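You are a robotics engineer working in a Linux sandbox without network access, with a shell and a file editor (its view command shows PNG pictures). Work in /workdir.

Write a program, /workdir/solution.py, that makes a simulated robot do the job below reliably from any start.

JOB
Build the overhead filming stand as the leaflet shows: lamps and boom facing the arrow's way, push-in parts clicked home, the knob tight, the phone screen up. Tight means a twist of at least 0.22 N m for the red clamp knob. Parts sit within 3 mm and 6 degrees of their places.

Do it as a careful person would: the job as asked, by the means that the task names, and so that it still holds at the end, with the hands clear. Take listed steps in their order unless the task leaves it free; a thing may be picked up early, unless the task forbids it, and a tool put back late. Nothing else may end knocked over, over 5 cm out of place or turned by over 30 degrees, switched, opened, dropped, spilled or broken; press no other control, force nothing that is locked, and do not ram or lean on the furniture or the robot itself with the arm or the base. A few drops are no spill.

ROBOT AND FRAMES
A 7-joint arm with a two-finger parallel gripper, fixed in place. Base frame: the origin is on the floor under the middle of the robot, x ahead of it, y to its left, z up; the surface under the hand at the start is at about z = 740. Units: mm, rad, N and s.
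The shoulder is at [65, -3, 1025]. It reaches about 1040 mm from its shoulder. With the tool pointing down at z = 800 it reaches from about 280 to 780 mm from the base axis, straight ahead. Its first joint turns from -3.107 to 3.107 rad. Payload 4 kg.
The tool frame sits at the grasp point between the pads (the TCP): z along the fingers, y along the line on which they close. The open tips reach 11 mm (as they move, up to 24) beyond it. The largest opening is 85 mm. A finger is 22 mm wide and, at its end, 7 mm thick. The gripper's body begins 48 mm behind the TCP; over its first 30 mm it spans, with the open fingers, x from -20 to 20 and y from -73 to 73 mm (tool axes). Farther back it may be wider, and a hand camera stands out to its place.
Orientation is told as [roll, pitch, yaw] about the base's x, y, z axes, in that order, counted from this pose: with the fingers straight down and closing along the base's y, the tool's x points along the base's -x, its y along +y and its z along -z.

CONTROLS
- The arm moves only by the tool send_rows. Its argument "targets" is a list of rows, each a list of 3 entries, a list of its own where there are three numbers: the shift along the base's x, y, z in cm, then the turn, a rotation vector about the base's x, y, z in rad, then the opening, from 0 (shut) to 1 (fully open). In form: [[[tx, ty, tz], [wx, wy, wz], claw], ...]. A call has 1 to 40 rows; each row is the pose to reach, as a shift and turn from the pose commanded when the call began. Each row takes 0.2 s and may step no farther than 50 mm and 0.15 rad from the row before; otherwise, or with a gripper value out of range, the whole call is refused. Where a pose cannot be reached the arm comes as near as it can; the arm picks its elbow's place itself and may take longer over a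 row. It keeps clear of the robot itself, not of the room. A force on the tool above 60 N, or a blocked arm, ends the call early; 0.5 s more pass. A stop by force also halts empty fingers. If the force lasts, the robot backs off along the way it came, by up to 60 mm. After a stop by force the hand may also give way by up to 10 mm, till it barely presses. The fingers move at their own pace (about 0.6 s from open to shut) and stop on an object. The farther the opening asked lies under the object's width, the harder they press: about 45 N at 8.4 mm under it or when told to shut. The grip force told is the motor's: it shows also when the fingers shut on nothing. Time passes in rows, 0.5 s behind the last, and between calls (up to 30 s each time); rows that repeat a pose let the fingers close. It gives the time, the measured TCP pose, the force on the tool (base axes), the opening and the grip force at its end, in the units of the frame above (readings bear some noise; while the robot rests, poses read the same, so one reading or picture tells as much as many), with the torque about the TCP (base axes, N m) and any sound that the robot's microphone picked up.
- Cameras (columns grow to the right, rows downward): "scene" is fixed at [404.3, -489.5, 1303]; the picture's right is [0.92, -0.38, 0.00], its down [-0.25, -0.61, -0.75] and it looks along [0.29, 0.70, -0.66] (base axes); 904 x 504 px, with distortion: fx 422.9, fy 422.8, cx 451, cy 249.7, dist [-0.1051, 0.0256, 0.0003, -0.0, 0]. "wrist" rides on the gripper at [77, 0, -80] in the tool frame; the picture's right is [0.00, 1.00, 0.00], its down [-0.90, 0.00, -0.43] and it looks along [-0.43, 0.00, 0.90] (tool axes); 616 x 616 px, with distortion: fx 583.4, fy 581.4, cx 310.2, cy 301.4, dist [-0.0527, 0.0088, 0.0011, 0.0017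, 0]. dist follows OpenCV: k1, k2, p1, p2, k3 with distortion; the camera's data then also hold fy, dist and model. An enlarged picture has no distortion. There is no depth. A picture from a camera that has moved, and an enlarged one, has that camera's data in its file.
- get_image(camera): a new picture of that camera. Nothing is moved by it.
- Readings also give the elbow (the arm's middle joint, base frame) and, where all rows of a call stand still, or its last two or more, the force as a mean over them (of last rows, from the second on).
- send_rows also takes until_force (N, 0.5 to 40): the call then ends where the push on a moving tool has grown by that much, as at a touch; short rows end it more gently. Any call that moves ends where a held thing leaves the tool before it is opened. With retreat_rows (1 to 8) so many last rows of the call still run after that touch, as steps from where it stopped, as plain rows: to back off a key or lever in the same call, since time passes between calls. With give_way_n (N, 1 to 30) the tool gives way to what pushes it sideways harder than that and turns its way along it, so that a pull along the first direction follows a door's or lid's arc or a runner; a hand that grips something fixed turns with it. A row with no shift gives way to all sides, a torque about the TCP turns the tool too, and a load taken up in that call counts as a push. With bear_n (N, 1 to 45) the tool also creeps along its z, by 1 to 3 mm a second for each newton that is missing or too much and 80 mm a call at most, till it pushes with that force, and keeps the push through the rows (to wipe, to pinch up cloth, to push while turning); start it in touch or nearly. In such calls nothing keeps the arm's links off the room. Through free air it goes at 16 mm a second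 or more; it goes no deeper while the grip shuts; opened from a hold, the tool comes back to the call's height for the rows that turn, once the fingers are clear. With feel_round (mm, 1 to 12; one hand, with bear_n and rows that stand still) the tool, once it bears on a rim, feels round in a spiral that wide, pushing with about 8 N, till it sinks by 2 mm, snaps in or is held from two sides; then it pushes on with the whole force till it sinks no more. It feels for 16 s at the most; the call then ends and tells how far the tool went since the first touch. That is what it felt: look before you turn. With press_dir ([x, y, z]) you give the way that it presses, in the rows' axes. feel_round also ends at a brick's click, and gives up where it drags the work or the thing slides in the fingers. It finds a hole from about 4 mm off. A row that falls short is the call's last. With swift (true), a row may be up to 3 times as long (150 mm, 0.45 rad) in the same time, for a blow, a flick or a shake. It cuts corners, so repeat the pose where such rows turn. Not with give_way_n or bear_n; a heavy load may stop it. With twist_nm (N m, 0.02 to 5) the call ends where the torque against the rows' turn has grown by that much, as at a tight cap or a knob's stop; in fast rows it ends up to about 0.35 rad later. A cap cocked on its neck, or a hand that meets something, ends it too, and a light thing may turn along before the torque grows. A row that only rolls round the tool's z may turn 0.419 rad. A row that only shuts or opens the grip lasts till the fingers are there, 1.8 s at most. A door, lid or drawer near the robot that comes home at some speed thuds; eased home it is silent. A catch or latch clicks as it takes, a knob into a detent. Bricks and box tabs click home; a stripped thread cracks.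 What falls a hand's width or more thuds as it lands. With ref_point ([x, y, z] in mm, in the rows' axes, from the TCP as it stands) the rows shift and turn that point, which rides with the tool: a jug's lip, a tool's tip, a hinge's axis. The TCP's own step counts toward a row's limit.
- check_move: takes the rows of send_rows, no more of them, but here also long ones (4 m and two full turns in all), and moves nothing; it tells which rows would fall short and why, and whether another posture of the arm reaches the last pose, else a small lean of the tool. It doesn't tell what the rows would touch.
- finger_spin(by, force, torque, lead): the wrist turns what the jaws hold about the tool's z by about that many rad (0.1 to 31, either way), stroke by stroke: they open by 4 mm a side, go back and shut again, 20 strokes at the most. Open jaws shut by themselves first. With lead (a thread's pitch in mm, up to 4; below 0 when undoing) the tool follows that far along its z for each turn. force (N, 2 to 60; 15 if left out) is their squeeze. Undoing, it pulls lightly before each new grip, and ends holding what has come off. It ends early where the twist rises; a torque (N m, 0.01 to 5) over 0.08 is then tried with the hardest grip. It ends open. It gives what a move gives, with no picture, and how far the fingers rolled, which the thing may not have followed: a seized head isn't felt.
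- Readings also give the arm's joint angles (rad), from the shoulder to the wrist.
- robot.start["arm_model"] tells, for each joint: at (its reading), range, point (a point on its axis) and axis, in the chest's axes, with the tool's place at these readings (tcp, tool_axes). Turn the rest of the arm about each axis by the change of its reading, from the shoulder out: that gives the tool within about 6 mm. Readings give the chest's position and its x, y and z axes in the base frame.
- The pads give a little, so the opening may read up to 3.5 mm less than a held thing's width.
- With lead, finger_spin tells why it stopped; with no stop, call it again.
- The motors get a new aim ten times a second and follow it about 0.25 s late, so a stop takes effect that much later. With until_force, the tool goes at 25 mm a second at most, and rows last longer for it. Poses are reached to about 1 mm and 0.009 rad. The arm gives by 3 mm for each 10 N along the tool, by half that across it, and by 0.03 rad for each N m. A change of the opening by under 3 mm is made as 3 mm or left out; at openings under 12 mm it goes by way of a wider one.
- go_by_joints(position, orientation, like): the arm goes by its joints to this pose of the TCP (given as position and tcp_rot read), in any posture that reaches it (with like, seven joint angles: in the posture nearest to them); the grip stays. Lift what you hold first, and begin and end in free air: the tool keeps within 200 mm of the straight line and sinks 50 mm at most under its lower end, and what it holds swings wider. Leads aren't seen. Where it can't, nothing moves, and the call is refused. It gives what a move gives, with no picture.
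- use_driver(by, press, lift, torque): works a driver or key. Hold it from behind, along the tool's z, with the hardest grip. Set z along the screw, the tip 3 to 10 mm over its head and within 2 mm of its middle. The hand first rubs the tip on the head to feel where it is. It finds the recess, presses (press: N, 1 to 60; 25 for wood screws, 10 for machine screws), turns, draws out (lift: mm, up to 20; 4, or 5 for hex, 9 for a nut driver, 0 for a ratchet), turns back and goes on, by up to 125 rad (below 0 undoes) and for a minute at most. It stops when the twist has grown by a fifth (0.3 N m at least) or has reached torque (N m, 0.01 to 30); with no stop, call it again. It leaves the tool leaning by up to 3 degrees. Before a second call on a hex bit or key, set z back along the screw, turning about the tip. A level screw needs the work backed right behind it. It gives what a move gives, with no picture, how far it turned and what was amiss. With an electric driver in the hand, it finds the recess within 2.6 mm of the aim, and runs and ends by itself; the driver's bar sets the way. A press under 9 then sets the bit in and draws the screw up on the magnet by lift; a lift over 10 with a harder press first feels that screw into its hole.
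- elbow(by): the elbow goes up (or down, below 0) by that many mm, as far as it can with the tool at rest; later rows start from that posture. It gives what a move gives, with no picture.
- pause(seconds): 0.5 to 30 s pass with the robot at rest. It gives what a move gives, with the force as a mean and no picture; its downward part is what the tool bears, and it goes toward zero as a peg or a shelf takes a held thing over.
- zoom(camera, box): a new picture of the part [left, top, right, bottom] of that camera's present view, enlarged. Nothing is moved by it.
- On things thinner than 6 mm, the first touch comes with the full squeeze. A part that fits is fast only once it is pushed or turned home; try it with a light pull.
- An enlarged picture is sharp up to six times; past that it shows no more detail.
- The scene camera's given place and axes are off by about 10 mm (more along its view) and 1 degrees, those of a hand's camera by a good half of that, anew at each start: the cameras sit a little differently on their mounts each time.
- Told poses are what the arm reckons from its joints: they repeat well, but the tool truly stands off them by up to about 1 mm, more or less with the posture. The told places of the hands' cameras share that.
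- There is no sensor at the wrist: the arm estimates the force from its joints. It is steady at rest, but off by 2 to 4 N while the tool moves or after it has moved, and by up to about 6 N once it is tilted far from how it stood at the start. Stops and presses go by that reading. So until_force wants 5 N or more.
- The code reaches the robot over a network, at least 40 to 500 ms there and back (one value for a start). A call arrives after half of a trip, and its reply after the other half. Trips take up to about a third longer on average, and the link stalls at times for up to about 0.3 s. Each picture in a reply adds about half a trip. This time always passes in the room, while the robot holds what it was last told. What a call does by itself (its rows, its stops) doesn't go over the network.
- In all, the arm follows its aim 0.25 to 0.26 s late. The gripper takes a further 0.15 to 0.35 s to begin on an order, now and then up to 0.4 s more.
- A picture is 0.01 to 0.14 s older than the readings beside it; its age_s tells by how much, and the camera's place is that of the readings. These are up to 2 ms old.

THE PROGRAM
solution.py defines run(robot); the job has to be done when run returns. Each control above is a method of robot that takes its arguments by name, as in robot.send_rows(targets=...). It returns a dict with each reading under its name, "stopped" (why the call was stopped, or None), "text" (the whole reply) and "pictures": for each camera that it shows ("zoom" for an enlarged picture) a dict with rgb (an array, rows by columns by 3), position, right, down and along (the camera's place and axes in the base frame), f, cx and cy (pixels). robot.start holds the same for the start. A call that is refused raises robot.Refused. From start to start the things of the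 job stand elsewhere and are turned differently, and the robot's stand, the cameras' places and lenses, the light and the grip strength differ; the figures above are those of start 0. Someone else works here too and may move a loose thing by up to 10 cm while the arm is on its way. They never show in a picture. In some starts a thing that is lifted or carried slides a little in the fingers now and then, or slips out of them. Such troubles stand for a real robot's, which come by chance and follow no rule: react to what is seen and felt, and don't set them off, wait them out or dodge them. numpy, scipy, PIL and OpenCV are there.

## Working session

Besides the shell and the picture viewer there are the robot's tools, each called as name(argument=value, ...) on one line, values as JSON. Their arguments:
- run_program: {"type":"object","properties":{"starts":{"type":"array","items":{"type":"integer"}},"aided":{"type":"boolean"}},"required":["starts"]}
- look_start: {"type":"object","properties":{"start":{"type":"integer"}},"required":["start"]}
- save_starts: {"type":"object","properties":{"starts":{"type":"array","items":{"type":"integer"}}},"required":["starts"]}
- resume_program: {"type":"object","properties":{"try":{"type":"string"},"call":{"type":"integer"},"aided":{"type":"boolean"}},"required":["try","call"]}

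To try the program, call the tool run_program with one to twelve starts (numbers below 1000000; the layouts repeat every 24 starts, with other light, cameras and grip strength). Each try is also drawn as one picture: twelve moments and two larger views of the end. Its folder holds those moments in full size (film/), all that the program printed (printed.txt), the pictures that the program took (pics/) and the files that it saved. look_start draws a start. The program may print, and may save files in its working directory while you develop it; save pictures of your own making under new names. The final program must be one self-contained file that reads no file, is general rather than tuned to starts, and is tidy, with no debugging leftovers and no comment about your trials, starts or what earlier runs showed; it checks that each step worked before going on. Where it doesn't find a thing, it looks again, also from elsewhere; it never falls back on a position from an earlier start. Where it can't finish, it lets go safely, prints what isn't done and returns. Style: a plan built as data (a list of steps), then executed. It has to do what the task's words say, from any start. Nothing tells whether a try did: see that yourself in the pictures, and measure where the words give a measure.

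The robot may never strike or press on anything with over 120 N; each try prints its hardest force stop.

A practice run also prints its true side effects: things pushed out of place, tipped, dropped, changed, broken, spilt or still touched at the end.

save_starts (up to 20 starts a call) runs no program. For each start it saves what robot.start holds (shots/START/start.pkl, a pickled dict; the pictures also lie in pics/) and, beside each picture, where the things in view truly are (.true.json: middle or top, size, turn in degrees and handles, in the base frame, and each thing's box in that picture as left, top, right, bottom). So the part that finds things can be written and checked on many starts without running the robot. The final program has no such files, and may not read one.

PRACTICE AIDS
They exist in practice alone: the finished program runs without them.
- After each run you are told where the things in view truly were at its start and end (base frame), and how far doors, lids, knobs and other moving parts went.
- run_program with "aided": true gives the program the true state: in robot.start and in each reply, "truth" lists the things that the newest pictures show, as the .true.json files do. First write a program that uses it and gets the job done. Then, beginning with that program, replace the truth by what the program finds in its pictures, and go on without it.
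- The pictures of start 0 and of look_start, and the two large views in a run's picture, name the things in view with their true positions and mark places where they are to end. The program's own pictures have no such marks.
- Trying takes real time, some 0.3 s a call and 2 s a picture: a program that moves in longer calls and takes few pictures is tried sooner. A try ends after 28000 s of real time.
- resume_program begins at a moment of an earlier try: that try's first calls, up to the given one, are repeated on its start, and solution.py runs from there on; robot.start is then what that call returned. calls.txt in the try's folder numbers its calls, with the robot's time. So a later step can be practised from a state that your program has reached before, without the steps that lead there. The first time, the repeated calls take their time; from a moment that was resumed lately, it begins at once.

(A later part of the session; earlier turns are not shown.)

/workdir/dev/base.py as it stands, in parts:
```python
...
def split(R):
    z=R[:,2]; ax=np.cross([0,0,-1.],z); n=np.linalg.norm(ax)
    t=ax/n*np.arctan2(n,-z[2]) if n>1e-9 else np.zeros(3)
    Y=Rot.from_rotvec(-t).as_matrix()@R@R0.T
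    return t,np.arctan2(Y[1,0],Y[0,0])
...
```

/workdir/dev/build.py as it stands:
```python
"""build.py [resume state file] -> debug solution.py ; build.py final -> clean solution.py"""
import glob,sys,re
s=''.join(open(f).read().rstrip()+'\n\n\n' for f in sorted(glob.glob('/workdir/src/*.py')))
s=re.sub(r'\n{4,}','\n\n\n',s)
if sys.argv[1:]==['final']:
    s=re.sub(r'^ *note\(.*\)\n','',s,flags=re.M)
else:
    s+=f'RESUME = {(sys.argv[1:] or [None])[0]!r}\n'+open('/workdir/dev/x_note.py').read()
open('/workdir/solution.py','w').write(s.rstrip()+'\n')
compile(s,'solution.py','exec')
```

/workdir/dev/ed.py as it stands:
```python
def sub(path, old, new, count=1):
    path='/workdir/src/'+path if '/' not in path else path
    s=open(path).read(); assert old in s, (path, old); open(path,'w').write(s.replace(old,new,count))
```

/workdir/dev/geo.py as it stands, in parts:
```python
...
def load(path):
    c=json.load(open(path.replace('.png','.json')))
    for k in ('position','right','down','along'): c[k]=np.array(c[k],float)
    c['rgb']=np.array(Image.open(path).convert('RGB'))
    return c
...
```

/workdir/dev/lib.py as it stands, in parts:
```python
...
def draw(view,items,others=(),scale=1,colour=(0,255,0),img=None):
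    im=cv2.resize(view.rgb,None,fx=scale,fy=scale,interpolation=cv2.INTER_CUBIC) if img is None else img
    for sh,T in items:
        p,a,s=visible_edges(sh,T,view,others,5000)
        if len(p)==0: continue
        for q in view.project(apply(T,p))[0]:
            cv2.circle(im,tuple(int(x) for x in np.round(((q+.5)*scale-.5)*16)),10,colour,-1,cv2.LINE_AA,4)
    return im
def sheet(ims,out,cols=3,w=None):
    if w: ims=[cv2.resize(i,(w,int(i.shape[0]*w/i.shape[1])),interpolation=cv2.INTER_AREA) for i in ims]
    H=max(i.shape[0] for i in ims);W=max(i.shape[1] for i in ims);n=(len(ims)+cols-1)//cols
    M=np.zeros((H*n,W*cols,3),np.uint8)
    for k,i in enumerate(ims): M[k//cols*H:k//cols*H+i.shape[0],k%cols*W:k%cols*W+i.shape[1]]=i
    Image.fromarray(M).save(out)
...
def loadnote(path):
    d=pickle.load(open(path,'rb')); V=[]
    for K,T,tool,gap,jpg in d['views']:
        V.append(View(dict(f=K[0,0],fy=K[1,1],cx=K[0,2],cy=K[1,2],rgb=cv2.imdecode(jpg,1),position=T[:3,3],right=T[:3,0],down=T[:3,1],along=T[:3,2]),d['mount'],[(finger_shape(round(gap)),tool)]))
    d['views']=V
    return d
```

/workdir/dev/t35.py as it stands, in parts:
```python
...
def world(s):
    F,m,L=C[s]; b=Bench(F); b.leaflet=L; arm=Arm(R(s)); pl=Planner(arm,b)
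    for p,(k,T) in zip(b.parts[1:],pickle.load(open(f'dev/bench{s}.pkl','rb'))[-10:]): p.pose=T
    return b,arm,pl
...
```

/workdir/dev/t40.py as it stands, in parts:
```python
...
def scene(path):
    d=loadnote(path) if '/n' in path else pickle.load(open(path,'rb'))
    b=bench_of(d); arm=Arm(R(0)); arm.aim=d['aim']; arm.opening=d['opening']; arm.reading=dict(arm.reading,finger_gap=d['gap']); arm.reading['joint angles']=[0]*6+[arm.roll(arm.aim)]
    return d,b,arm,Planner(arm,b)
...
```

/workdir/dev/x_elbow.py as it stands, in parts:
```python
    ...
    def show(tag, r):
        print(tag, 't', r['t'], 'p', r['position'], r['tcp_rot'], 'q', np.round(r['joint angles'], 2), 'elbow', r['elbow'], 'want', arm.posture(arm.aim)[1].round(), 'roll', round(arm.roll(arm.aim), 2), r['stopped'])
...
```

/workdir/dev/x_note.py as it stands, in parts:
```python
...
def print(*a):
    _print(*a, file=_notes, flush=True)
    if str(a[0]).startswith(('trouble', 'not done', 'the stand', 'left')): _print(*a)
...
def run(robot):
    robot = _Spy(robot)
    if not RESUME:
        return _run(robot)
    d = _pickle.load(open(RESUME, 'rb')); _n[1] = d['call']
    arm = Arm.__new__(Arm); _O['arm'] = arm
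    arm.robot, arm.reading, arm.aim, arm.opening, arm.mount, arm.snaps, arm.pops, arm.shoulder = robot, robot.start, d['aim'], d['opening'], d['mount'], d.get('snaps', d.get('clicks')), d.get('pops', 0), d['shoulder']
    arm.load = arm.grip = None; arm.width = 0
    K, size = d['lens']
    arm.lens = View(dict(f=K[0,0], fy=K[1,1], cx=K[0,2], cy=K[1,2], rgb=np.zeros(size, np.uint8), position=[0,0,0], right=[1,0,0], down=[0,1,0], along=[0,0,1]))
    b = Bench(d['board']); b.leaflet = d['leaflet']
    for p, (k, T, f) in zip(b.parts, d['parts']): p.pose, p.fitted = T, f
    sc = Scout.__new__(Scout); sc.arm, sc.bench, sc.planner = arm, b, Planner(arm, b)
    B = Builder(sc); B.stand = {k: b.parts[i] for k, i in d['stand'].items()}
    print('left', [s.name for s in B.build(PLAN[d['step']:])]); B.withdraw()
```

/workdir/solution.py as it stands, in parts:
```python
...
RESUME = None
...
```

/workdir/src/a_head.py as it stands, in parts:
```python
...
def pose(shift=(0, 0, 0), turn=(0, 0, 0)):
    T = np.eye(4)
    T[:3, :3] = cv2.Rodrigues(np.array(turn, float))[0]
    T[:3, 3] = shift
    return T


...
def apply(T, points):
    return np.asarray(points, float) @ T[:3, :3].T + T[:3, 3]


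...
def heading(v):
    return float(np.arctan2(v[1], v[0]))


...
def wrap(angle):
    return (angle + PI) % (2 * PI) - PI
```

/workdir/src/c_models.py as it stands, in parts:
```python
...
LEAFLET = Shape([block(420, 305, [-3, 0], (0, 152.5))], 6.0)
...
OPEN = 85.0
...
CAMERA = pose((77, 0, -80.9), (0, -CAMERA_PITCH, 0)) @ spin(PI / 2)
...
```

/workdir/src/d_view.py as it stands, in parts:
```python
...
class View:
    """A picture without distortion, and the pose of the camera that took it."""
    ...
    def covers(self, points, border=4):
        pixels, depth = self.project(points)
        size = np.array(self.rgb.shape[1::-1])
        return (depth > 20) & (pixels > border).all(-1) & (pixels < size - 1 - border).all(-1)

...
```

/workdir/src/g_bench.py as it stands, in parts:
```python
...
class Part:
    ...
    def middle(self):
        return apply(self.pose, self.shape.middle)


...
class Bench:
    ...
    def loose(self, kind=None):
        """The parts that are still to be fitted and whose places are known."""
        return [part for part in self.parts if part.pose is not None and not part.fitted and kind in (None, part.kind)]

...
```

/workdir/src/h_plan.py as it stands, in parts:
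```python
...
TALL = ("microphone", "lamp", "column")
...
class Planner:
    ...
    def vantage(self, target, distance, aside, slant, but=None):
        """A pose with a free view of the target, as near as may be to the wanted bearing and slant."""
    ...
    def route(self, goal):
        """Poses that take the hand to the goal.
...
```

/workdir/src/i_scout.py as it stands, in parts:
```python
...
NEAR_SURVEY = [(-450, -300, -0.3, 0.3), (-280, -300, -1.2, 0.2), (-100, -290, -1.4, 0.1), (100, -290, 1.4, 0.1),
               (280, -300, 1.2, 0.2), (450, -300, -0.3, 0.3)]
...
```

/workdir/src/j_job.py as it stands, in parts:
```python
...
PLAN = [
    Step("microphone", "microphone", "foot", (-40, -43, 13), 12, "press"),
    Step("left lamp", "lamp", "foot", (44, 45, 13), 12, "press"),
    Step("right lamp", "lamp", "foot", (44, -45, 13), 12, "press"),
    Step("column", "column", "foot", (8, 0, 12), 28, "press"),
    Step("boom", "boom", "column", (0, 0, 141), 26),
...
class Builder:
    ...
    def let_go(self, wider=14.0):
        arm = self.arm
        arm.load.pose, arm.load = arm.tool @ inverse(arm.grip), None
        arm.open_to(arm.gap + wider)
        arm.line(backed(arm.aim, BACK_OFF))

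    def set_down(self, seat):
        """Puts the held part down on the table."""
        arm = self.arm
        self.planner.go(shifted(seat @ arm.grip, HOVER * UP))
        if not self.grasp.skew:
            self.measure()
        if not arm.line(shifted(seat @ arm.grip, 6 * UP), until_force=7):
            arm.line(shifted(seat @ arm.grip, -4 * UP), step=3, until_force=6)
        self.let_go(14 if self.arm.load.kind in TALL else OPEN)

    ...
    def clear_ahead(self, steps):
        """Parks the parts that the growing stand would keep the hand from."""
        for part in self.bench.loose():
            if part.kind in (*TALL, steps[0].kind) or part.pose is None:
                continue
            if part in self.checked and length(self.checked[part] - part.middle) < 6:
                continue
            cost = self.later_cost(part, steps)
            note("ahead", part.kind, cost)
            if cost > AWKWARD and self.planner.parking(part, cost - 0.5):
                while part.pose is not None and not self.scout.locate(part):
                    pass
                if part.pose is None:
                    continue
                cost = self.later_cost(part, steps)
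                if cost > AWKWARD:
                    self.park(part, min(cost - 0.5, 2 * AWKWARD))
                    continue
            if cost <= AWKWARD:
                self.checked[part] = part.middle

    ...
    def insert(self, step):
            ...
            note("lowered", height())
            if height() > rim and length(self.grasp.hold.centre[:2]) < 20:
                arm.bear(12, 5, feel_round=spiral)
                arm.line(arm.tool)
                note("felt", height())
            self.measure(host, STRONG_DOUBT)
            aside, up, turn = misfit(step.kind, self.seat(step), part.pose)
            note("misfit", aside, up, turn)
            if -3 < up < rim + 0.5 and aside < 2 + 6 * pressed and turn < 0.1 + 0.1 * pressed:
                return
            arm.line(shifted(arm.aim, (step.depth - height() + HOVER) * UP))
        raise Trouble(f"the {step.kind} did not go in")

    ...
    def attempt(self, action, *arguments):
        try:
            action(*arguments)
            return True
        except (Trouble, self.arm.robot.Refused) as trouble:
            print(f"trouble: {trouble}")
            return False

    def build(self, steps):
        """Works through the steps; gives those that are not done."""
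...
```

```bash
cd /workdir; python3 - <<'E'
exec(open('dev/ed.py').read())
sub('j_job.py','self.let_go(14 if self.arm.load.kind in TALL else OPEN)','self.let_go(OPEN if arm.load.kind == "cradle" else 14)')
sub('j_job.py','"""Puts the held part down on the table."""','"""Puts the held part down on the table. The cradle\'s wide ends need the fingers well out of their way."""')
E
cat > dev/t47.py <<'E'
exec(open('/workdir/dev/t40.py').read().split("if __name__=='__main__':\n    d,b")[0])
def note(*a): pass
for run in ['026_start73','026_start76','026_start78','026_start80','020_start16','020_start23','020_start15']:
    d,b,arm,pl=scene(f'runs/{run}/state0.pkl'); out=[]; V=[]
    for x,y,aside,slant in NEAR_SURVEY:
        t=apply(b.board,(x,y,20))
        try:
            T=pl.vantage(t,450,aside,slant); C=T@CAMERA
            pl.route(T); arm.aim=T
            out.append(f"{wrap(heading(C[:3,2])-heading(t)):.1f}/{np.arccos(-C[2,2]):.2f}")
            v=View(dict(f=583,cx=308,cy=308,rgb=np.zeros((616,616,3),np.uint8),position=C[:3,3],right=C[:3,0],down=C[:3,1],along=C[:3,2])); V.append(v)
        except Trouble as e: out.append(str(e))
    print(run,b.board[:3,3].round(),out)
    for y in (-250,-330,-400):
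        print('   ',y,[int(sum(v.covers(apply(b.board,[(x,y,0)]),20)[0] for v in V)) for x in range(-600,601,75)])
E
OMP_NUM_THREADS=1 timeout 550 python3 dev/t47.py
```

```text
026_start73 [624.  44. 751.] ['-0.3/0.30', '-1.2/0.20', '-1.4/0.10', '1.4/0.10', '1.2/0.20', '-0.3/0.30']
    -250 [1, 1, 2, 3, 3, 3, 2, 3, 4, 3, 3, 3, 3, 2, 2, 1, 1]
    -330 [1, 2, 2, 2, 3, 3, 3, 3, 2, 3, 3, 2, 3, 2, 2, 2, 1]
    -400 [1, 2, 2, 2, 2, 2, 3, 3, 2, 3, 3, 2, 2, 2, 2, 1, 1]
026_start76 [574.  -7. 749.] ['-0.3/0.30', '-1.2/0.20', '-1.4/0.10', '1.4/0.10', '1.2/0.20', '-0.3/0.30']
    -250 [1, 1, 2, 2, 3, 3, 3, 3, 4, 3, 3, 2, 3, 3, 2, 1, 1]
    -330 [1, 2, 2, 2, 3, 3, 3, 3, 2, 3, 3, 2, 3, 2, 2, 2, 1]
    -400 [1, 2, 2, 2, 2, 2, 3, 3, 2, 3, 3, 2, 2, 2, 2, 2, 1]
026_start78 [  93. -525.  750.] ['-0.3/0.30', '-1.2/0.20', '-1.4/0.10', '1.4/0.10', '1.2/0.20', '-0.3/0.30']
    -250 [1, 1, 2, 2, 3, 3, 2, 3, 3, 3, 3, 4, 3, 2, 2, 1, 1]
    -330 [1, 1, 2, 3, 3, 3, 3, 3, 2, 3, 3, 2, 3, 2, 2, 2, 1]
    -400 [1, 1, 2, 2, 3, 2, 3, 3, 2, 3, 2, 2, 3, 2, 2, 2, 1]
026_start80 [574. -59. 750.] ['-0.3/0.30', '-1.2/0.20', '-1.4/0.10', '1.4/0.10', '1.2/0.20', '-0.3/0.30']
    -250 [1, 1, 2, 2, 3, 3, 3, 3, 3, 3, 2, 2, 3, 3, 2, 1, 1]
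    -330 [1, 2, 2, 2, 3, 4, 3, 3, 2, 3, 3, 2, 3, 2, 2, 1, 1]
    -400 [1, 2, 2, 2, 2, 2, 2, 3, 2, 3, 3, 2, 2, 2, 2, 2, 1]
020_start16 [575. 144. 751.] ['-0.3/0.38', '-1.2/0.20', '-1.4/0.10', '1.4/0.10', '1.2/0.20', '-0.3/0.30']
    -250 [1, 1, 2, 2, 3, 3, 2, 3, 3, 3, 3, 4, 3, 2, 2, 2, 1]
    -330 [1, 1, 2, 3, 3, 3, 2, 3, 3, 3, 3, 2, 3, 2, 2, 2, 1]
    -400 [1, 1, 2, 2, 3, 2, 2, 3, 2, 3, 2, 2, 3, 2, 2, 1, 1]
020_start23 [624.  92. 750.] ['-0.3/0.38', '-1.2/0.20', '-1.4/0.10', '1.4/0.10', '1.2/0.20', '-0.3/0.30']
    -250 [1, 1, 2, 3, 3, 3, 2, 4, 3, 3, 3, 3, 3, 2, 2, 1, 1]
    -330 [1, 1, 2, 2, 3, 3, 3, 3, 3, 3, 3, 3, 3, 2, 2, 2, 1]
    -400 [1, 2, 2, 2, 2, 2, 3, 3, 2, 3, 2, 2, 3, 2, 2, 1, 1]
020_start15 [624.  -8. 750.] ['-0.3/0.30', '-1.2/0.20', '-1.4/0.10', '1.4/0.10', '1.2/0.20', '-0.3/0.30']
    -250 [1, 1, 2, 2, 3, 3, 3, 3, 4, 3, 3, 3, 3, 2, 2, 1, 1]
    -330 [1, 2, 2, 2, 3, 3, 3, 3, 2, 3, 3, 2, 3, 2, 2, 2, 1]
    -400 [1, 2, 2, 2, 2, 2, 3, 3, 2, 3, 3, 2, 2, 2, 2, 2, 1]
```

```bash
cd /workdir; python3 - <<'E'
exec(open('dev/ed.py').read())
sub('/workdir/dev/build.py',"s+=f'RESUME = {(sys.argv[1:] or [None])[0]!r}\\n'","s+=f'RESUME = {(sys.argv[1:] or [None])[0]!r}\\nUPTO = {(sys.argv[2:] or [99])[0]}\\n'")
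sub('/workdir/dev/x_note.py',"B.build(PLAN[d['step']:])","B.build(PLAN[d['step']:UPTO])")
sub('/workdir/dev/x_note.py',"""    if not RESUME:
""","""    if not RESUME:
        del PLAN[UPTO:]
""")
E
grep "STEP 5" runs/026_start83/notes.txt | cut -c1-50; python3 dev/build.py /workdir/runs/026_start83/state5.pkl 6; cat dev/t35.py; ls runs | grep "_start0$"
```

```text
STEP 5 knob after call 192 t 393.9 wall 818 cpu 92
exec(open('/workdir/dev/lib.py').read())
import time
def note(*a): pass
C=pickle.load(open('dev/calib.pkl','rb'))
class R:
    def __init__(s,n): s.start=pickle.load(open(f'shots/{n}/start.pkl','rb'))
def world(s):
    F,m,L=C[s]; b=Bench(F); b.leaflet=L; arm=Arm(R(s)); pl=Planner(arm,b)
    for p,(k,T) in zip(b.parts[1:],pickle.load(open(f'dev/bench{s}.pkl','rb'))[-10:]): p.pose=T
    return b,arm,pl
def tell(pl,p,g):
    T=p.pose@g.grip
    return f"cost {g.cost:.2f} w{g.hold.width} open {g.opening} skew {g.skew:.2f} aside {g.aside:.0f} z {T[:3,2].round(2)} x {T[:3,0].round(2)} pad at {apply(g.grip,(0,0,tip_reach(g.hold.width))).round()} spare {pl.arm.spare(T):.0f}"
if __name__=='__main__':
    b,arm,pl=world(0); p=[q for q in b.parts if q.kind=='lamp' and q.pose[2,2]<.5][0]
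    t=time.time(); G=list(pl.rough_grasps(p,6,np.random.default_rng(int(sys.argv[1])))); print(time.time()-t)
    for g in G: print(tell(pl,p,g),'take',np.round(pl.taking(p,g)[0],2))
003_start0
004_start0
005_start0
006_start0
008_start0
018_start0
023_start0
```

resume_program(try="026_start83", call=192)

```text
start 83: the program crashed; ended at 394 s after 0 calls; force stops 0; side effects: none; picture: runs/029_start83/film.png
truly, at the start (base frame, mm): steel counterweight middle [471.0, 178.0, 756.0], turned -107.0 degrees; steel counterweight middle [543.0, 240.0, 756.0], turned -162.0 degrees; wooden boom middle [708.0, -206.0, 776.0], turned -84.0 degrees; red phone middle [555.0, -285.0, 762.0], turned -90.0 degrees; small fill lamp middle [618.0, 243.0, 795.0], turned 122.0 degrees; small fill lamp middle [678.0, 363.0, 786.0], turned -73.0 degrees; small microphone middle [664.0, -53.0, 791.0], turned -76.0 degrees; square column middle [600.0, -59.0, 833.0], turned 111.0 degrees; red clamp knob middle [345.0, 180.0, 747.0], turned -108.0 degrees; yellow phone cradle middle [492.0, -174.0, 761.0], turned 110.0 degrees; filming stand parts board middle [595.0, 5.0, 756.0], turned -90.0 degrees; blue iron foot middle [575.0, 43.0, 769.0], turned -90.0 degrees
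truly, at the end (base frame, mm): steel counterweight middle [471.0, 178.0, 756.0], turned -107.0 degrees; steel counterweight middle [543.0, 240.0, 756.0], turned -162.0 degrees; wooden boom middle [575.0, 10.0, 929.0], turned -90.0 degrees; red phone middle [555.0, -285.0, 762.0], turned -90.0 degrees; small fill lamp middle [620.0, -1.0, 808.0], turned -90.0 degrees; small fill lamp middle [530.0, -1.0, 808.0], turned -90.0 degrees; small microphone middle [532.0, 83.0, 804.0], turned -89.0 degrees; square column middle [575.0, 35.0, 845.0], turned 90.0 degrees; red clamp knob middle [345.0, 180.0, 747.0], turned -108.0 degrees; yellow phone cradle middle [492.0, -174.0, 761.0], turned 110.0 degrees; blue iron foot middle [575.0, 43.0, 769.0], turned -90.0 degrees; filming stand parts board middle [595.0, 5.0, 756.0], turned -90.0 degrees
Traceback (most recent call last):
  File "solution.py", line 2196, in run
    print('left', [s.name for s in B.build(PLAN[d['step']:UPTO])]); B.withdraw()
                                   ~~~~~~~^^^^^^^^^^^^^^^^^^^^^^
  File "solution.py", line 2076, in build
    if self.attempt(self.perform, steps[k:]):
       ~~~~~~~~~~~~^^^^^^^^^^^^^^^^^^^^^^^^^
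  File "solution.py", line 2065, in attempt
    action(*arguments)
    ~~~~~~^^^^^^^^^^^^
  File "solution.py", line 2021, in perform
    self.clear_ahead(steps)
    ~~~~~~~~~~~~~~~~^^^^^^^
  File "solution.py", line 1833, in clear_ahead
    cost = self.later_cost(part, steps)
  File "solution.py", line 1814, in later_cost
    last = max(k for k, step in enumerate(steps) if step.kind == part.kind)
ValueError: max() iterable argument is empty
```

```bash
cd /workdir; python3 - <<'E'
exec(open('dev/ed.py').read())
sub('j_job.py','''        for part in self.bench.loose():
            if part.kind in (*TALL, steps[0].kind) or part.pose is None:
''','''        later = {step.kind for step in steps} - {*TALL, steps[0].kind}
        for part in self.bench.loose():
            if part.kind not in later or part.pose is None:
''')
sub('j_job.py','''        except (Trouble, self.arm.robot.Refused) as trouble:
            print(f"trouble: {trouble}")
''','''        except (Trouble, ValueError, cv2.error, self.arm.robot.Refused) as trouble:
            print(f"trouble: {trouble}")
            note("why", "" if isinstance(trouble, Trouble) else _tb.format_exc())
''')
E
python3 dev/build.py /workdir/runs/026_start83/state5.pkl 6
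```

```text
(no output)
```

resume_program(try="026_start83", call=192)

```text
start 83: the program ran to its end; ended at 665 s after 125 calls; force stops 0; side effects: none; picture: runs/030_start83/film.png
truly, at the start (base frame, mm): steel counterweight middle [471.0, 178.0, 756.0], turned -107.0 degrees; steel counterweight middle [543.0, 240.0, 756.0], turned -162.0 degrees; wooden boom middle [708.0, -206.0, 776.0], turned -84.0 degrees; red phone middle [555.0, -285.0, 762.0], turned -90.0 degrees; small fill lamp middle [618.0, 243.0, 795.0], turned 122.0 degrees; small fill lamp middle [678.0, 363.0, 786.0], turned -73.0 degrees; small microphone middle [664.0, -53.0, 791.0], turned -76.0 degrees; square column middle [600.0, -59.0, 833.0], turned 111.0 degrees; red clamp knob middle [345.0, 180.0, 747.0], turned -108.0 degrees; yellow phone cradle middle [492.0, -174.0, 761.0], turned 110.0 degrees; filming stand parts board middle [595.0, 5.0, 756.0], turned -90.0 degrees; blue iron foot middle [575.0, 43.0, 769.0], turned -90.0 degrees
truly, at the end (base frame, mm): steel counterweight middle [471.0, 178.0, 756.0], turned -107.0 degrees; steel counterweight middle [543.0, 240.0, 756.0], turned -162.0 degrees; wooden boom middle [575.0, 12.0, 929.0], turned -91.0 degrees; red phone middle [555.0, -285.0, 762.0], turned -90.0 degrees; small fill lamp middle [620.0, -1.0, 808.0], turned -90.0 degrees; small fill lamp middle [530.0, 0.0, 808.0], turned -90.0 degrees; small microphone middle [533.0, 84.0, 804.0], turned -89.0 degrees; square column middle [575.0, 35.0, 845.0], turned 90.0 degrees; red clamp knob middle [575.0, 35.0, 929.0], turned -33.0 degrees; yellow phone cradle middle [492.0, -174.0, 761.0], turned 110.0 degrees; blue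 iron foot middle [575.0, 43.0, 769.0], turned -90.0 degrees
left []
```

```bash
cd /workdir; cut -c1-260 runs/030_start83/notes.txt | tail -32
```

```text
  [3] in hand knob m 0.77 d [ 0.08  0.57 -0.58] [ 0.  -0.1 -0.2] at [549.78  62.09 968.9 ] rpy [ -0.2  -0.2 -90.3]
  [4] host column m 0.74 d [-0.95 -0.6   0.11] [ 0. -0. -0.] at [573.49  36.55 761.95] rpy [ -0.1   0.1 -90. ]
  [5] in hand knob m 0.78 d [ 0.17  0.21 -0.25] [ 0.2 -0.   0.1] at [573.72  36.85 932.87] rpy [  0.1   0.4 -90.1]
  [6] host column m 0.36 d [ 0.02 -0.28 -0.02] [-0. -0. -0.] at [573.51  36.27 761.93] rpy [ -0.1   0.1 -90.1]
  lowered 5.96
  [7] in hand knob m 0.78 d [0.03 0.04 0.07] [ 0.5 -0.5  0.1] at [573.98  36.03 928.72] rpy [  0.6   0.5 -90. ]
  [8] host column m 0.37 d [ 0.19 -0.18 -0.  ] [-0. -0.  0.] at [573.7   36.09 761.92] rpy [ -0.1   0.1 -90.1]
  misfit 0.12 5.79 0.01
  twists [] 6.0
  stroke 0.01 0 [ 0.42 -0.51  4.13] [-0.9, 1.6, 2.6] 52.6
  twists [-0.01 -0.06] 5.9
  stroke 0.01 0 [1.52 0.99 4.13] [-0.5, 0.5, -0.7] 52.6
  twists [-0.12 -0.16] 8.2
  stroke -0.02 0 [1.72 0.99 3.93] [0.5, 0.8, 1.1] 52.6
  twists [-0.02  0.1 ] 9.4
  stroke 0.03 0 [1.32 0.59 3.13] [-0.2, 0.8, 1.6] 52.6
  twists [ 0.02 -0.03] 10.2
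  stroke 0.04 0 [1.32 0.59 2.63] [0.1, -0.5, 2.6] 52.6
  twists [-0.    0.02] 8.4
  stroke 0.03 0 [1.02 0.39 1.23] [0.0, 1.0, 2.1] 52.6
  twists [0.08 0.1 ] 6.5
  stroke 0.02 0 [1.32 0.59 0.53] [-0.7, 0.7, 0.3] 52.6
  twists [ 0.24  0.06  0.03 -0.14] 7.0
  stroke 0.03 0 [ 1.42  0.59 -0.07] [-0.2, -0.4, 0.3] 52.6
  twists [ 0.   -0.03 -0.03  0.16  0.15  0.1   0.04 -0.09 -0.01  0.25  0.18  0.2   0.12  0.03  0.04  0.    0.17  0.1   0.04  0.05  0.11  0.18  0.18  0.07  0.04 -0.03  0.1  -0.01] 7.4
  stroke 0.03 0 [ 1.22  0.69 -0.47] [0.8, 0.0, 1.1] 52.6
  twists [0.01 0.08 0.09 0.11 0.31 0.37 0.49] 8.0
  stroke 0.39 0 [0.72 0.69 0.03] [0.4, -0.6, 0.3] 52.6
  [9] inspect knob m 0.60 d [ 0.71  0.58 -6.27] [-0.8  0.8 -2.9] at [574.69  36.61 922.45] rpy [ -0.2  -0.4 -92.9]
  [10] stand boom m 0.81 d [ 0.15 -0.25 -0.85] [-3.1 -0.2 -0.4] at [574.29  36.77 902.93] rpy [  0.2   0.1 -90.4]
  result 1.03 -0.48 0.01
left []
```

```bash
cd /workdir; cat runs/018_start0/printed.txt | grep -v "^      >" | cut -c1-200 | head -60; ls runs/018_start0 | head -40; ls runs/006_start0/pics | wc -l
```

```text
  [1] search for ['cradle', 'boom', 'phone', 'knob', 'weight', 'weight', 'lamp', 'lamp', 'column', 'microphone'] in 9 views
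  found cradle 1 0.59 [449.13 -72.91 754.03]
  found boom 1 0.79 [721.05  -9.96 777.92]
  found phone 1 0.71 [ 555.15 -235.61  762.6 ]
  found knob 1 0.7 [522.1  324.62 757.13]
  found weight 1 0.8 [509.21 233.67 757.1 ]
  found weight 1 0.62 [331.79 152.89 750.28]
  found lamp 1 0.63 [738.38 414.75 790.37]
  found lamp 1 0.13 [754.7    4.91 785.9 ]
  found column 1 0.56 [640.43 245.98 834.24]
  found microphone 1 0.59 [689.26 188.68 791.67]
  [2] search for ['lamp'] in 17 views
  found lamp 1 0.43 [805.39 -29.81 791.87]
  found lamp 2 0.7 [818.35 -88.05 746.99]
  survey crad [449 -73 754] t0; boom [721 -10 778] t0; phon [ 555 -236  763] t0; knob [522 325 757] t0; weig [509 234 757] t0; weig [332 153 750] t0; lamp [738 415 790] t1; lamp [818 -88 747] t90; col
STEP 0 microphone after call 52 t 122.4 wall 465 cpu 78 {'send_rows': 148, 'get_image': 52, 'zoom': 15}
  ahead cradle 0.01
  ahead boom 0.26
  ahead phone 0.0
  ahead knob 0.0
  ahead weight 0.0
  ahead weight 0.03
  [3] locate microphone m 0.65 d [ 0.29 -0.3  -0.83] [ 0.   0.  18.5] at [689.55 188.38 748.84] rpy [  0.   -0.  -76.2]
  grasp cost 0.38 w 24 skew 0.00 open 44.0 grip [ 4.99 -1.34 83.72] rpy [  0.   20.6 -15. ]
  [4] before grasp microphone m 0.65 d [-0.59 -0.07 -0.35] [-0.6  0.1  0. ] at [688.96 188.3  748.49] rpy [ -0.2  -0.5 -76.2]
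  [5] in hand microphone m 0.80 d [ 0.35 -0.28 -1.08] [ 0.4 -0.8  0.2] at [531.66 132.37 814.04] rpy [  0.7   0.5 -89.9]
  [6] host foot m 0.81 d [-0.23 -0.03  0.18] [-0.  0. -0.] at [574.88  92.64 750.47] rpy [  0.1   0.  -90. ]
  [7] in hand microphone m 0.80 d [ 0.02 -0.11 -0.37] [ 0. -0.  0.] at [532.2  132.16 778.95] rpy [  0.2  -0.  -90. ]
  [8] host foot m 0.81 d [ 0.19 -0.05 -0.09] [-0.  0.  0.] at [575.07  92.59 750.38] rpy [  0.  -0. -90.]
  lowered -1.45
  [9] in hand microphone m 0.71 d [ 1.63  5.56 -2.38] [ 5.5 -1.7 -0. ] at [533.66 137.84 759.69] rpy [  1.9   5.5 -89.9]
  [10] host foot m 0.82 d [-0.15 -0.04  0.15] [-0.  0.  0.] at [574.92  92.55 750.54] rpy [  0.  -0. -90.]
  misfit 5.57 -3.8 0.1
  [11] in hand microphone m 0.82 d [-1.7  -5.71  2.18] [-5.6  1.7 -0. ] at [531.81 132.47 817.36] rpy [  0.2  -0.1 -90. ]
  [12] host foot m 0.83 d [-0.03  0.27  0.07] [-0.  0. -0.] at [574.89  92.82 750.6 ] rpy [  0.   -0.1 -90. ]
  [13] in hand microphone m 0.81 d [ 0.01 -0.03  0.06] [-0.  0.  0.] at [531.76 132.92 779.6 ] rpy [ -0.3  -0.  -90. ]
  [14] host foot m 0.81 d [ 0.1  -0.13  0.02] [-0.  0. -0.] at [574.98  92.68 750.63] rpy [  0.   -0.1 -90. ]
  lowered -1.8
  [15] in hand microphone m 0.71 d [ 1.47  5.   -2.34] [ 5.  -1.5 -0. ] at [533.57 137.68 759.5 ] rpy [  1.7   4.8 -90. ]
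  [16] host foot m 0.85 d [ 0.05 -0.16 -0.09] [-0. -0.  0.] at [575.04  92.53 750.54] rpy [  0.   -0.1 -90. ]
  misfit 5.38 -3.96 0.09
  [17] in hand microphone m 0.79 d [-1.67 -5.57  2.24] [-5.5  1.7 -0. ] at [531.83 132.22 817.31] rpy [ -0.   -0.7 -90.1]
  [18] host foot m 0.82 d [-0.14  0.28 -0.  ] [-0.   0.  -0.1] at [574.9   92.81 750.53] rpy [  0.   -0.1 -90.1]
  [19] in hand microphone m 0.80 d [ 0.01 -0.01  0.05] [-0. -0.  0.] at [531.39 133.3  779.2 ] rpy [ -0.3  -0.1 -90. ]
  [20] host foot m 0.82 d [-0.04 -0.02 -0.03] [-0.  0.  0.] at [574.86  92.79 750.51] rpy [  0.   -0.1 -90. ]
  lowered -1.88
  [21] in hand microphone m 0.66 d [ 0.   -0.35 -0.09] [-0.3 -0.   0.1] at [532.15 132.35 761.65] rpy [  0.2  -0.6 -89.9]
  [22] host foot m 0.85 d [ 0.01 -0.06 -0.01] [-0.  0.  0.] at [574.86  92.74 750.5 ] rpy [  0.   -0.1 -90. ]
  misfit 0.5 -1.77 0.01
  pressed 13 -0.42 1 0
  [23] inspect microphone m 0.75 d [-0.32  0.04  0.31] [0.9 0.5 1.1] at [531.7  132.68 761.75] rpy [ -0.4   0.3 -88.9]
  result 0.18 -1.66 0.01
STEP 1 left lamp after call 99 t 226.6 wall 669 cpu 85 {'send_rows': 302, 'get_image': 70, 'zoom': 37}
  [24] locate lamp m 0.60 d [ 3.95  0.49 -1.55] [-0.  -2.   0.3] at [743.1  415.28 742.83] rpy [  0.8  -3.1 -14.5]
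trouble: no place to look from
  [25] locate lamp m 0.62 d [ 0.32 -0.59  0.04] [-0.4 -0.6 -0.1] at [743.42 414.68 742.87] rpy [  0.5  -3.7 -14.6]
trouble: no place to look from
  [26] locate lamp m 0.66 d [-0.98 -0.56  0.68] [-0.4  0.3 -0.3] at [742.43 414.12 743.55] rpy [  0.1  -3.5 -14.9]
trouble: no place to look from
  [27] locate lamp m 0.63 d [ 0.93  0.64 -0.7 ] [ 0.3 -0.2  0.2] at [743.37 414.76 742.84] rpy [  0.4  -3.6 -14.6]
calls.txt
film
film.png
log.txt
n001.pkl
n002.pkl
n003.pkl
n003_locate_microphone.jpg
n004.pkl
n004_before_grasp_microphone.jpg
n005.pkl
n005_in_hand_microphone.jpg
n006.pkl
n006_host_foot.jpg
n007.pkl
n007_in_hand_microphone.jpg
n008.pkl
n008_host_foot.jpg
n009.pkl
n009_in_hand_microphone.jpg
n010.pkl
n010_host_foot.jpg
n011.pkl
n011_in_hand_microphone.jpg
n012.pkl
n012_host_foot.jpg
n013.pkl
n013_in_hand_microphone.jpg
n014.pkl
n014_host_foot.jpg
n015.pkl
n015_in_hand_microphone.jpg
n016.pkl
n016_host_foot.jpg
n017.pkl
n017_in_hand_microphone.jpg
n018.pkl
n018_host_foot.jpg
n019.pkl
n019_in_hand_microphone.jpg
78
```

```bash
cd /workdir; python3 - <<'E'
exec(open('dev/ed.py').read())
sub('j_job.py','if -3 < up < rim','if -6 < up < rim')
E
cat > dev/t48.py <<'E'
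exec(open('/workdir/dev/t35.py').read().split("if __name__")[0])
b,arm,pl=world(0); p=[q for q in b.parts if q.kind=='lamp' and q.pose[2,2]<.5][0]
print(show(p.pose),p.pose[:3,:3].round(2)); print('leaflet',show(b.leaflet)); print(apply(b.leaflet,[(-210,0,0),(210,0,0),(-210,305,0),(210,305,0)]).round()); print('board',show(b.board)); print(arm.shoulder)
print([ (q.kind,q.middle.round()) for q in b.parts])
d=loadnote('runs/018_start0/n002.pkl'); V=[v for v in d['views'] if v.covers([p.middle],30)[0]]
print(len(V),[v.pose[:3,3].round() for v in V])
sheet([draw(v,[(p.shape,p.pose),(LEAFLET,b.leaflet)]) for v in V][:4],'pics/t48.png',2)
E
OMP_NUM_THREADS=1 python3 dev/t48.py; for s in 0 24 48; do python3 -c "
import json,glob
for f in glob.glob('shots/$s/pics/*.true.json'):
    for t in json.load(open(f)) if isinstance(json.load(open(f)),list) else json.load(open(f)).get('things',[]):
        if 'lamp' in str(t) or 'leaflet' in str(t): print($s,str(t)[:260])
"; done
```

```text
[988.36 282.21 753.44] rpy [ 64.12 -90.   -65.31] [[ 0.    0.02 -1.  ]
 [-0.    1.    0.02]
 [ 1.    0.    0.  ]]
leaflet [769.36  54.13 743.55] rpy [ 60.02   0.02 -90.1 ]
[[ 770.  264.  744.]
 [ 769. -156.  743.]
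 [ 922.  264. 1008.]
 [ 921. -156. 1008.]]
board [575.    92.69 750.42] rpy [  0.02   0.06 -90.  ]
[  59.9    0.  1024.9]
[('foot', array([575.,  93., 770.])), ('cradle', array([449., -73., 754.])), ('boom', array([721., -10., 778.])), ('phone', array([ 555., -235.,  763.])), ('knob', array([522., 325., 757.])), ('weight', array([509., 234., 757.])), ('weight', array([332., 152., 753.])), ('lamp', array([742., 415., 788.])), ('lamp', array([942., 283., 754.])), ('column', array([640., 246., 835.])), ('microphone', array([689., 188., 791.]))]
6 [array([ 511.,  120., 1183.]), array([ 521.,  352., 1173.]), array([ 478.,  329., 1163.]), array([ 637., -152., 1112.]), array([ 505.,  216., 1113.]), array([ 558.,  346., 1088.])]
0 {'name': 'small fill lamp', 'centre': [740.0, 416.0, 786.0], 'size': [22.0, 36.0, 92.0], 'yaw': -15.0, 'tilt': 0, 'foot_top_z': [740.0, 832.0]}
0 {'name': 'red clamp knob', 'centre': [522.0, 325.0, 756.0], 'size': [42.0, 42.0, 14.0], 'yaw': -1.0, 'tilt': 0, 'foot_top_z': [749.0, 763.0], 'box': [212, 463, 267, 513]}
0 {'name': 'small fill lamp', 'centre': [740.0, 416.0, 786.0], 'size': [22.0, 36.0, 92.0], 'yaw': -15.0, 'tilt': 0, 'foot_top_z': [740.0, 832.0], 'box': [433, 134, 444, 170]}
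0 {'name': 'red clamp knob', 'centre': [522.0, 325.0, 756.0], 'size': [42.0, 42.0, 14.0], 'yaw': -1.0, 'tilt': 0, 'foot_top_z': [749.0, 763.0], 'box': [353, 191, 372, 206]}
24 {'name': 'small fill lamp', 'centre': [740.0, 416.0, 786.0], 'size': [22.0, 36.0, 92.0], 'yaw': -15.0, 'tilt': 0, 'foot_top_z': [740.0, 832.0]}
24 {'name': 'small fill lamp', 'centre': [941.0, 284.0, 750.0], 'size': [22.0, 36.0, 92.0], 'yaw': -1.0, 'tilt': 87, 'foot_top_z': [736.0, 764.0], 'box': [494, 567, 502, 593]}
24 {'name': 'red clamp knob', 'centre': [522.0, 325.0, 756.0], 'size': [42.0, 42.0, 14.0], 'yaw': -1.0, 'tilt': 0, 'foot_top_z': [749.0, 763.0], 'box': [575, 203, 633, 261]}
24 {'name': 'small fill lamp', 'centre': [740.0, 416.0, 786.0], 'size': [22.0, 36.0, 92.0], 'yaw': -15.0, 'tilt': 0, 'foot_top_z': [740.0, 832.0], 'box': [224, 267, 253, 304]}
24 {'name': 'small fill lamp', 'centre': [941.0, 284.0, 750.0], 'size': [22.0, 36.0, 92.0], 'yaw': -1.0, 'tilt': 87, 'foot_top_z': [736.0, 764.0], 'box': [248, 210, 275, 235]}
24 {'name': 'red clamp knob', 'centre': [522.0, 325.0, 756.0], 'size': [42.0, 42.0, 14.0], 'yaw': -1.0, 'tilt': 0, 'foot_top_z': [749.0, 763.0], 'box': [334, 324, 357, 346]}
48 {'name': 'small fill lamp', 'centre': [740.0, 416.0, 786.0], 'size': [22.0, 36.0, 92.0], 'yaw': -15.0, 'tilt': 0, 'foot_top_z': [740.0, 832.0]}
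48 {'name': 'small fill lamp', 'centre': [941.0, 284.0, 750.0], 'size': [22.0, 36.0, 92.0], 'yaw': -1.0, 'tilt': 87, 'foot_top_z': [736.0, 764.0]}
48 {'name': 'red clamp knob', 'centre': [522.0, 325.0, 756.0], 'size': [42.0, 42.0, 14.0], 'yaw': -1.0, 'tilt': 0, 'foot_top_z': [749.0, 763.0]}
48 {'name': 'filming stand leaflet', 'centre': [865.0, 55.0, 873.0], 'size': [420.0, 193.0, 265.0], 'yaw': -90.0, 'tilt': 0, 'foot_top_z': [740.0, 1005.0], 'box': [77, 465, 607, 620]}
48 {'name': 'small fill lamp', 'centre': [740.0, 416.0, 786.0], 'size': [22.0, 36.0, 92.0], 'yaw': -15.0, 'tilt': 0, 'foot_top_z': [740.0, 832.0], 'box': [397, 307, 414, 344]}
48 {'name': 'small fill lamp', 'centre': [941.0, 284.0, 750.0], 'size': [22.0, 36.0, 92.0], 'yaw': -1.0, 'tilt': 87, 'foot_top_z': [736.0, 764.0], 'box': [437, 278, 452, 298]}
48 {'name': 'red clamp knob', 'centre': [522.0, 325.0, 756.0], 'size': [42.0, 42.0, 14.0], 'yaw': -1.0, 'tilt': 0, 'foot_top_z': [749.0, 763.0], 'box': [465, 391, 487, 413]}
48 {'name': 'filming stand leaflet', 'centre': [865.0, 55.0, 873.0], 'size': [420.0, 193.0, 265.0], 'yaw': -90.0, 'tilt': 0, 'foot_top_z': [740.0, 1005.0], 'box': [446, 189, 611, 324]}
```

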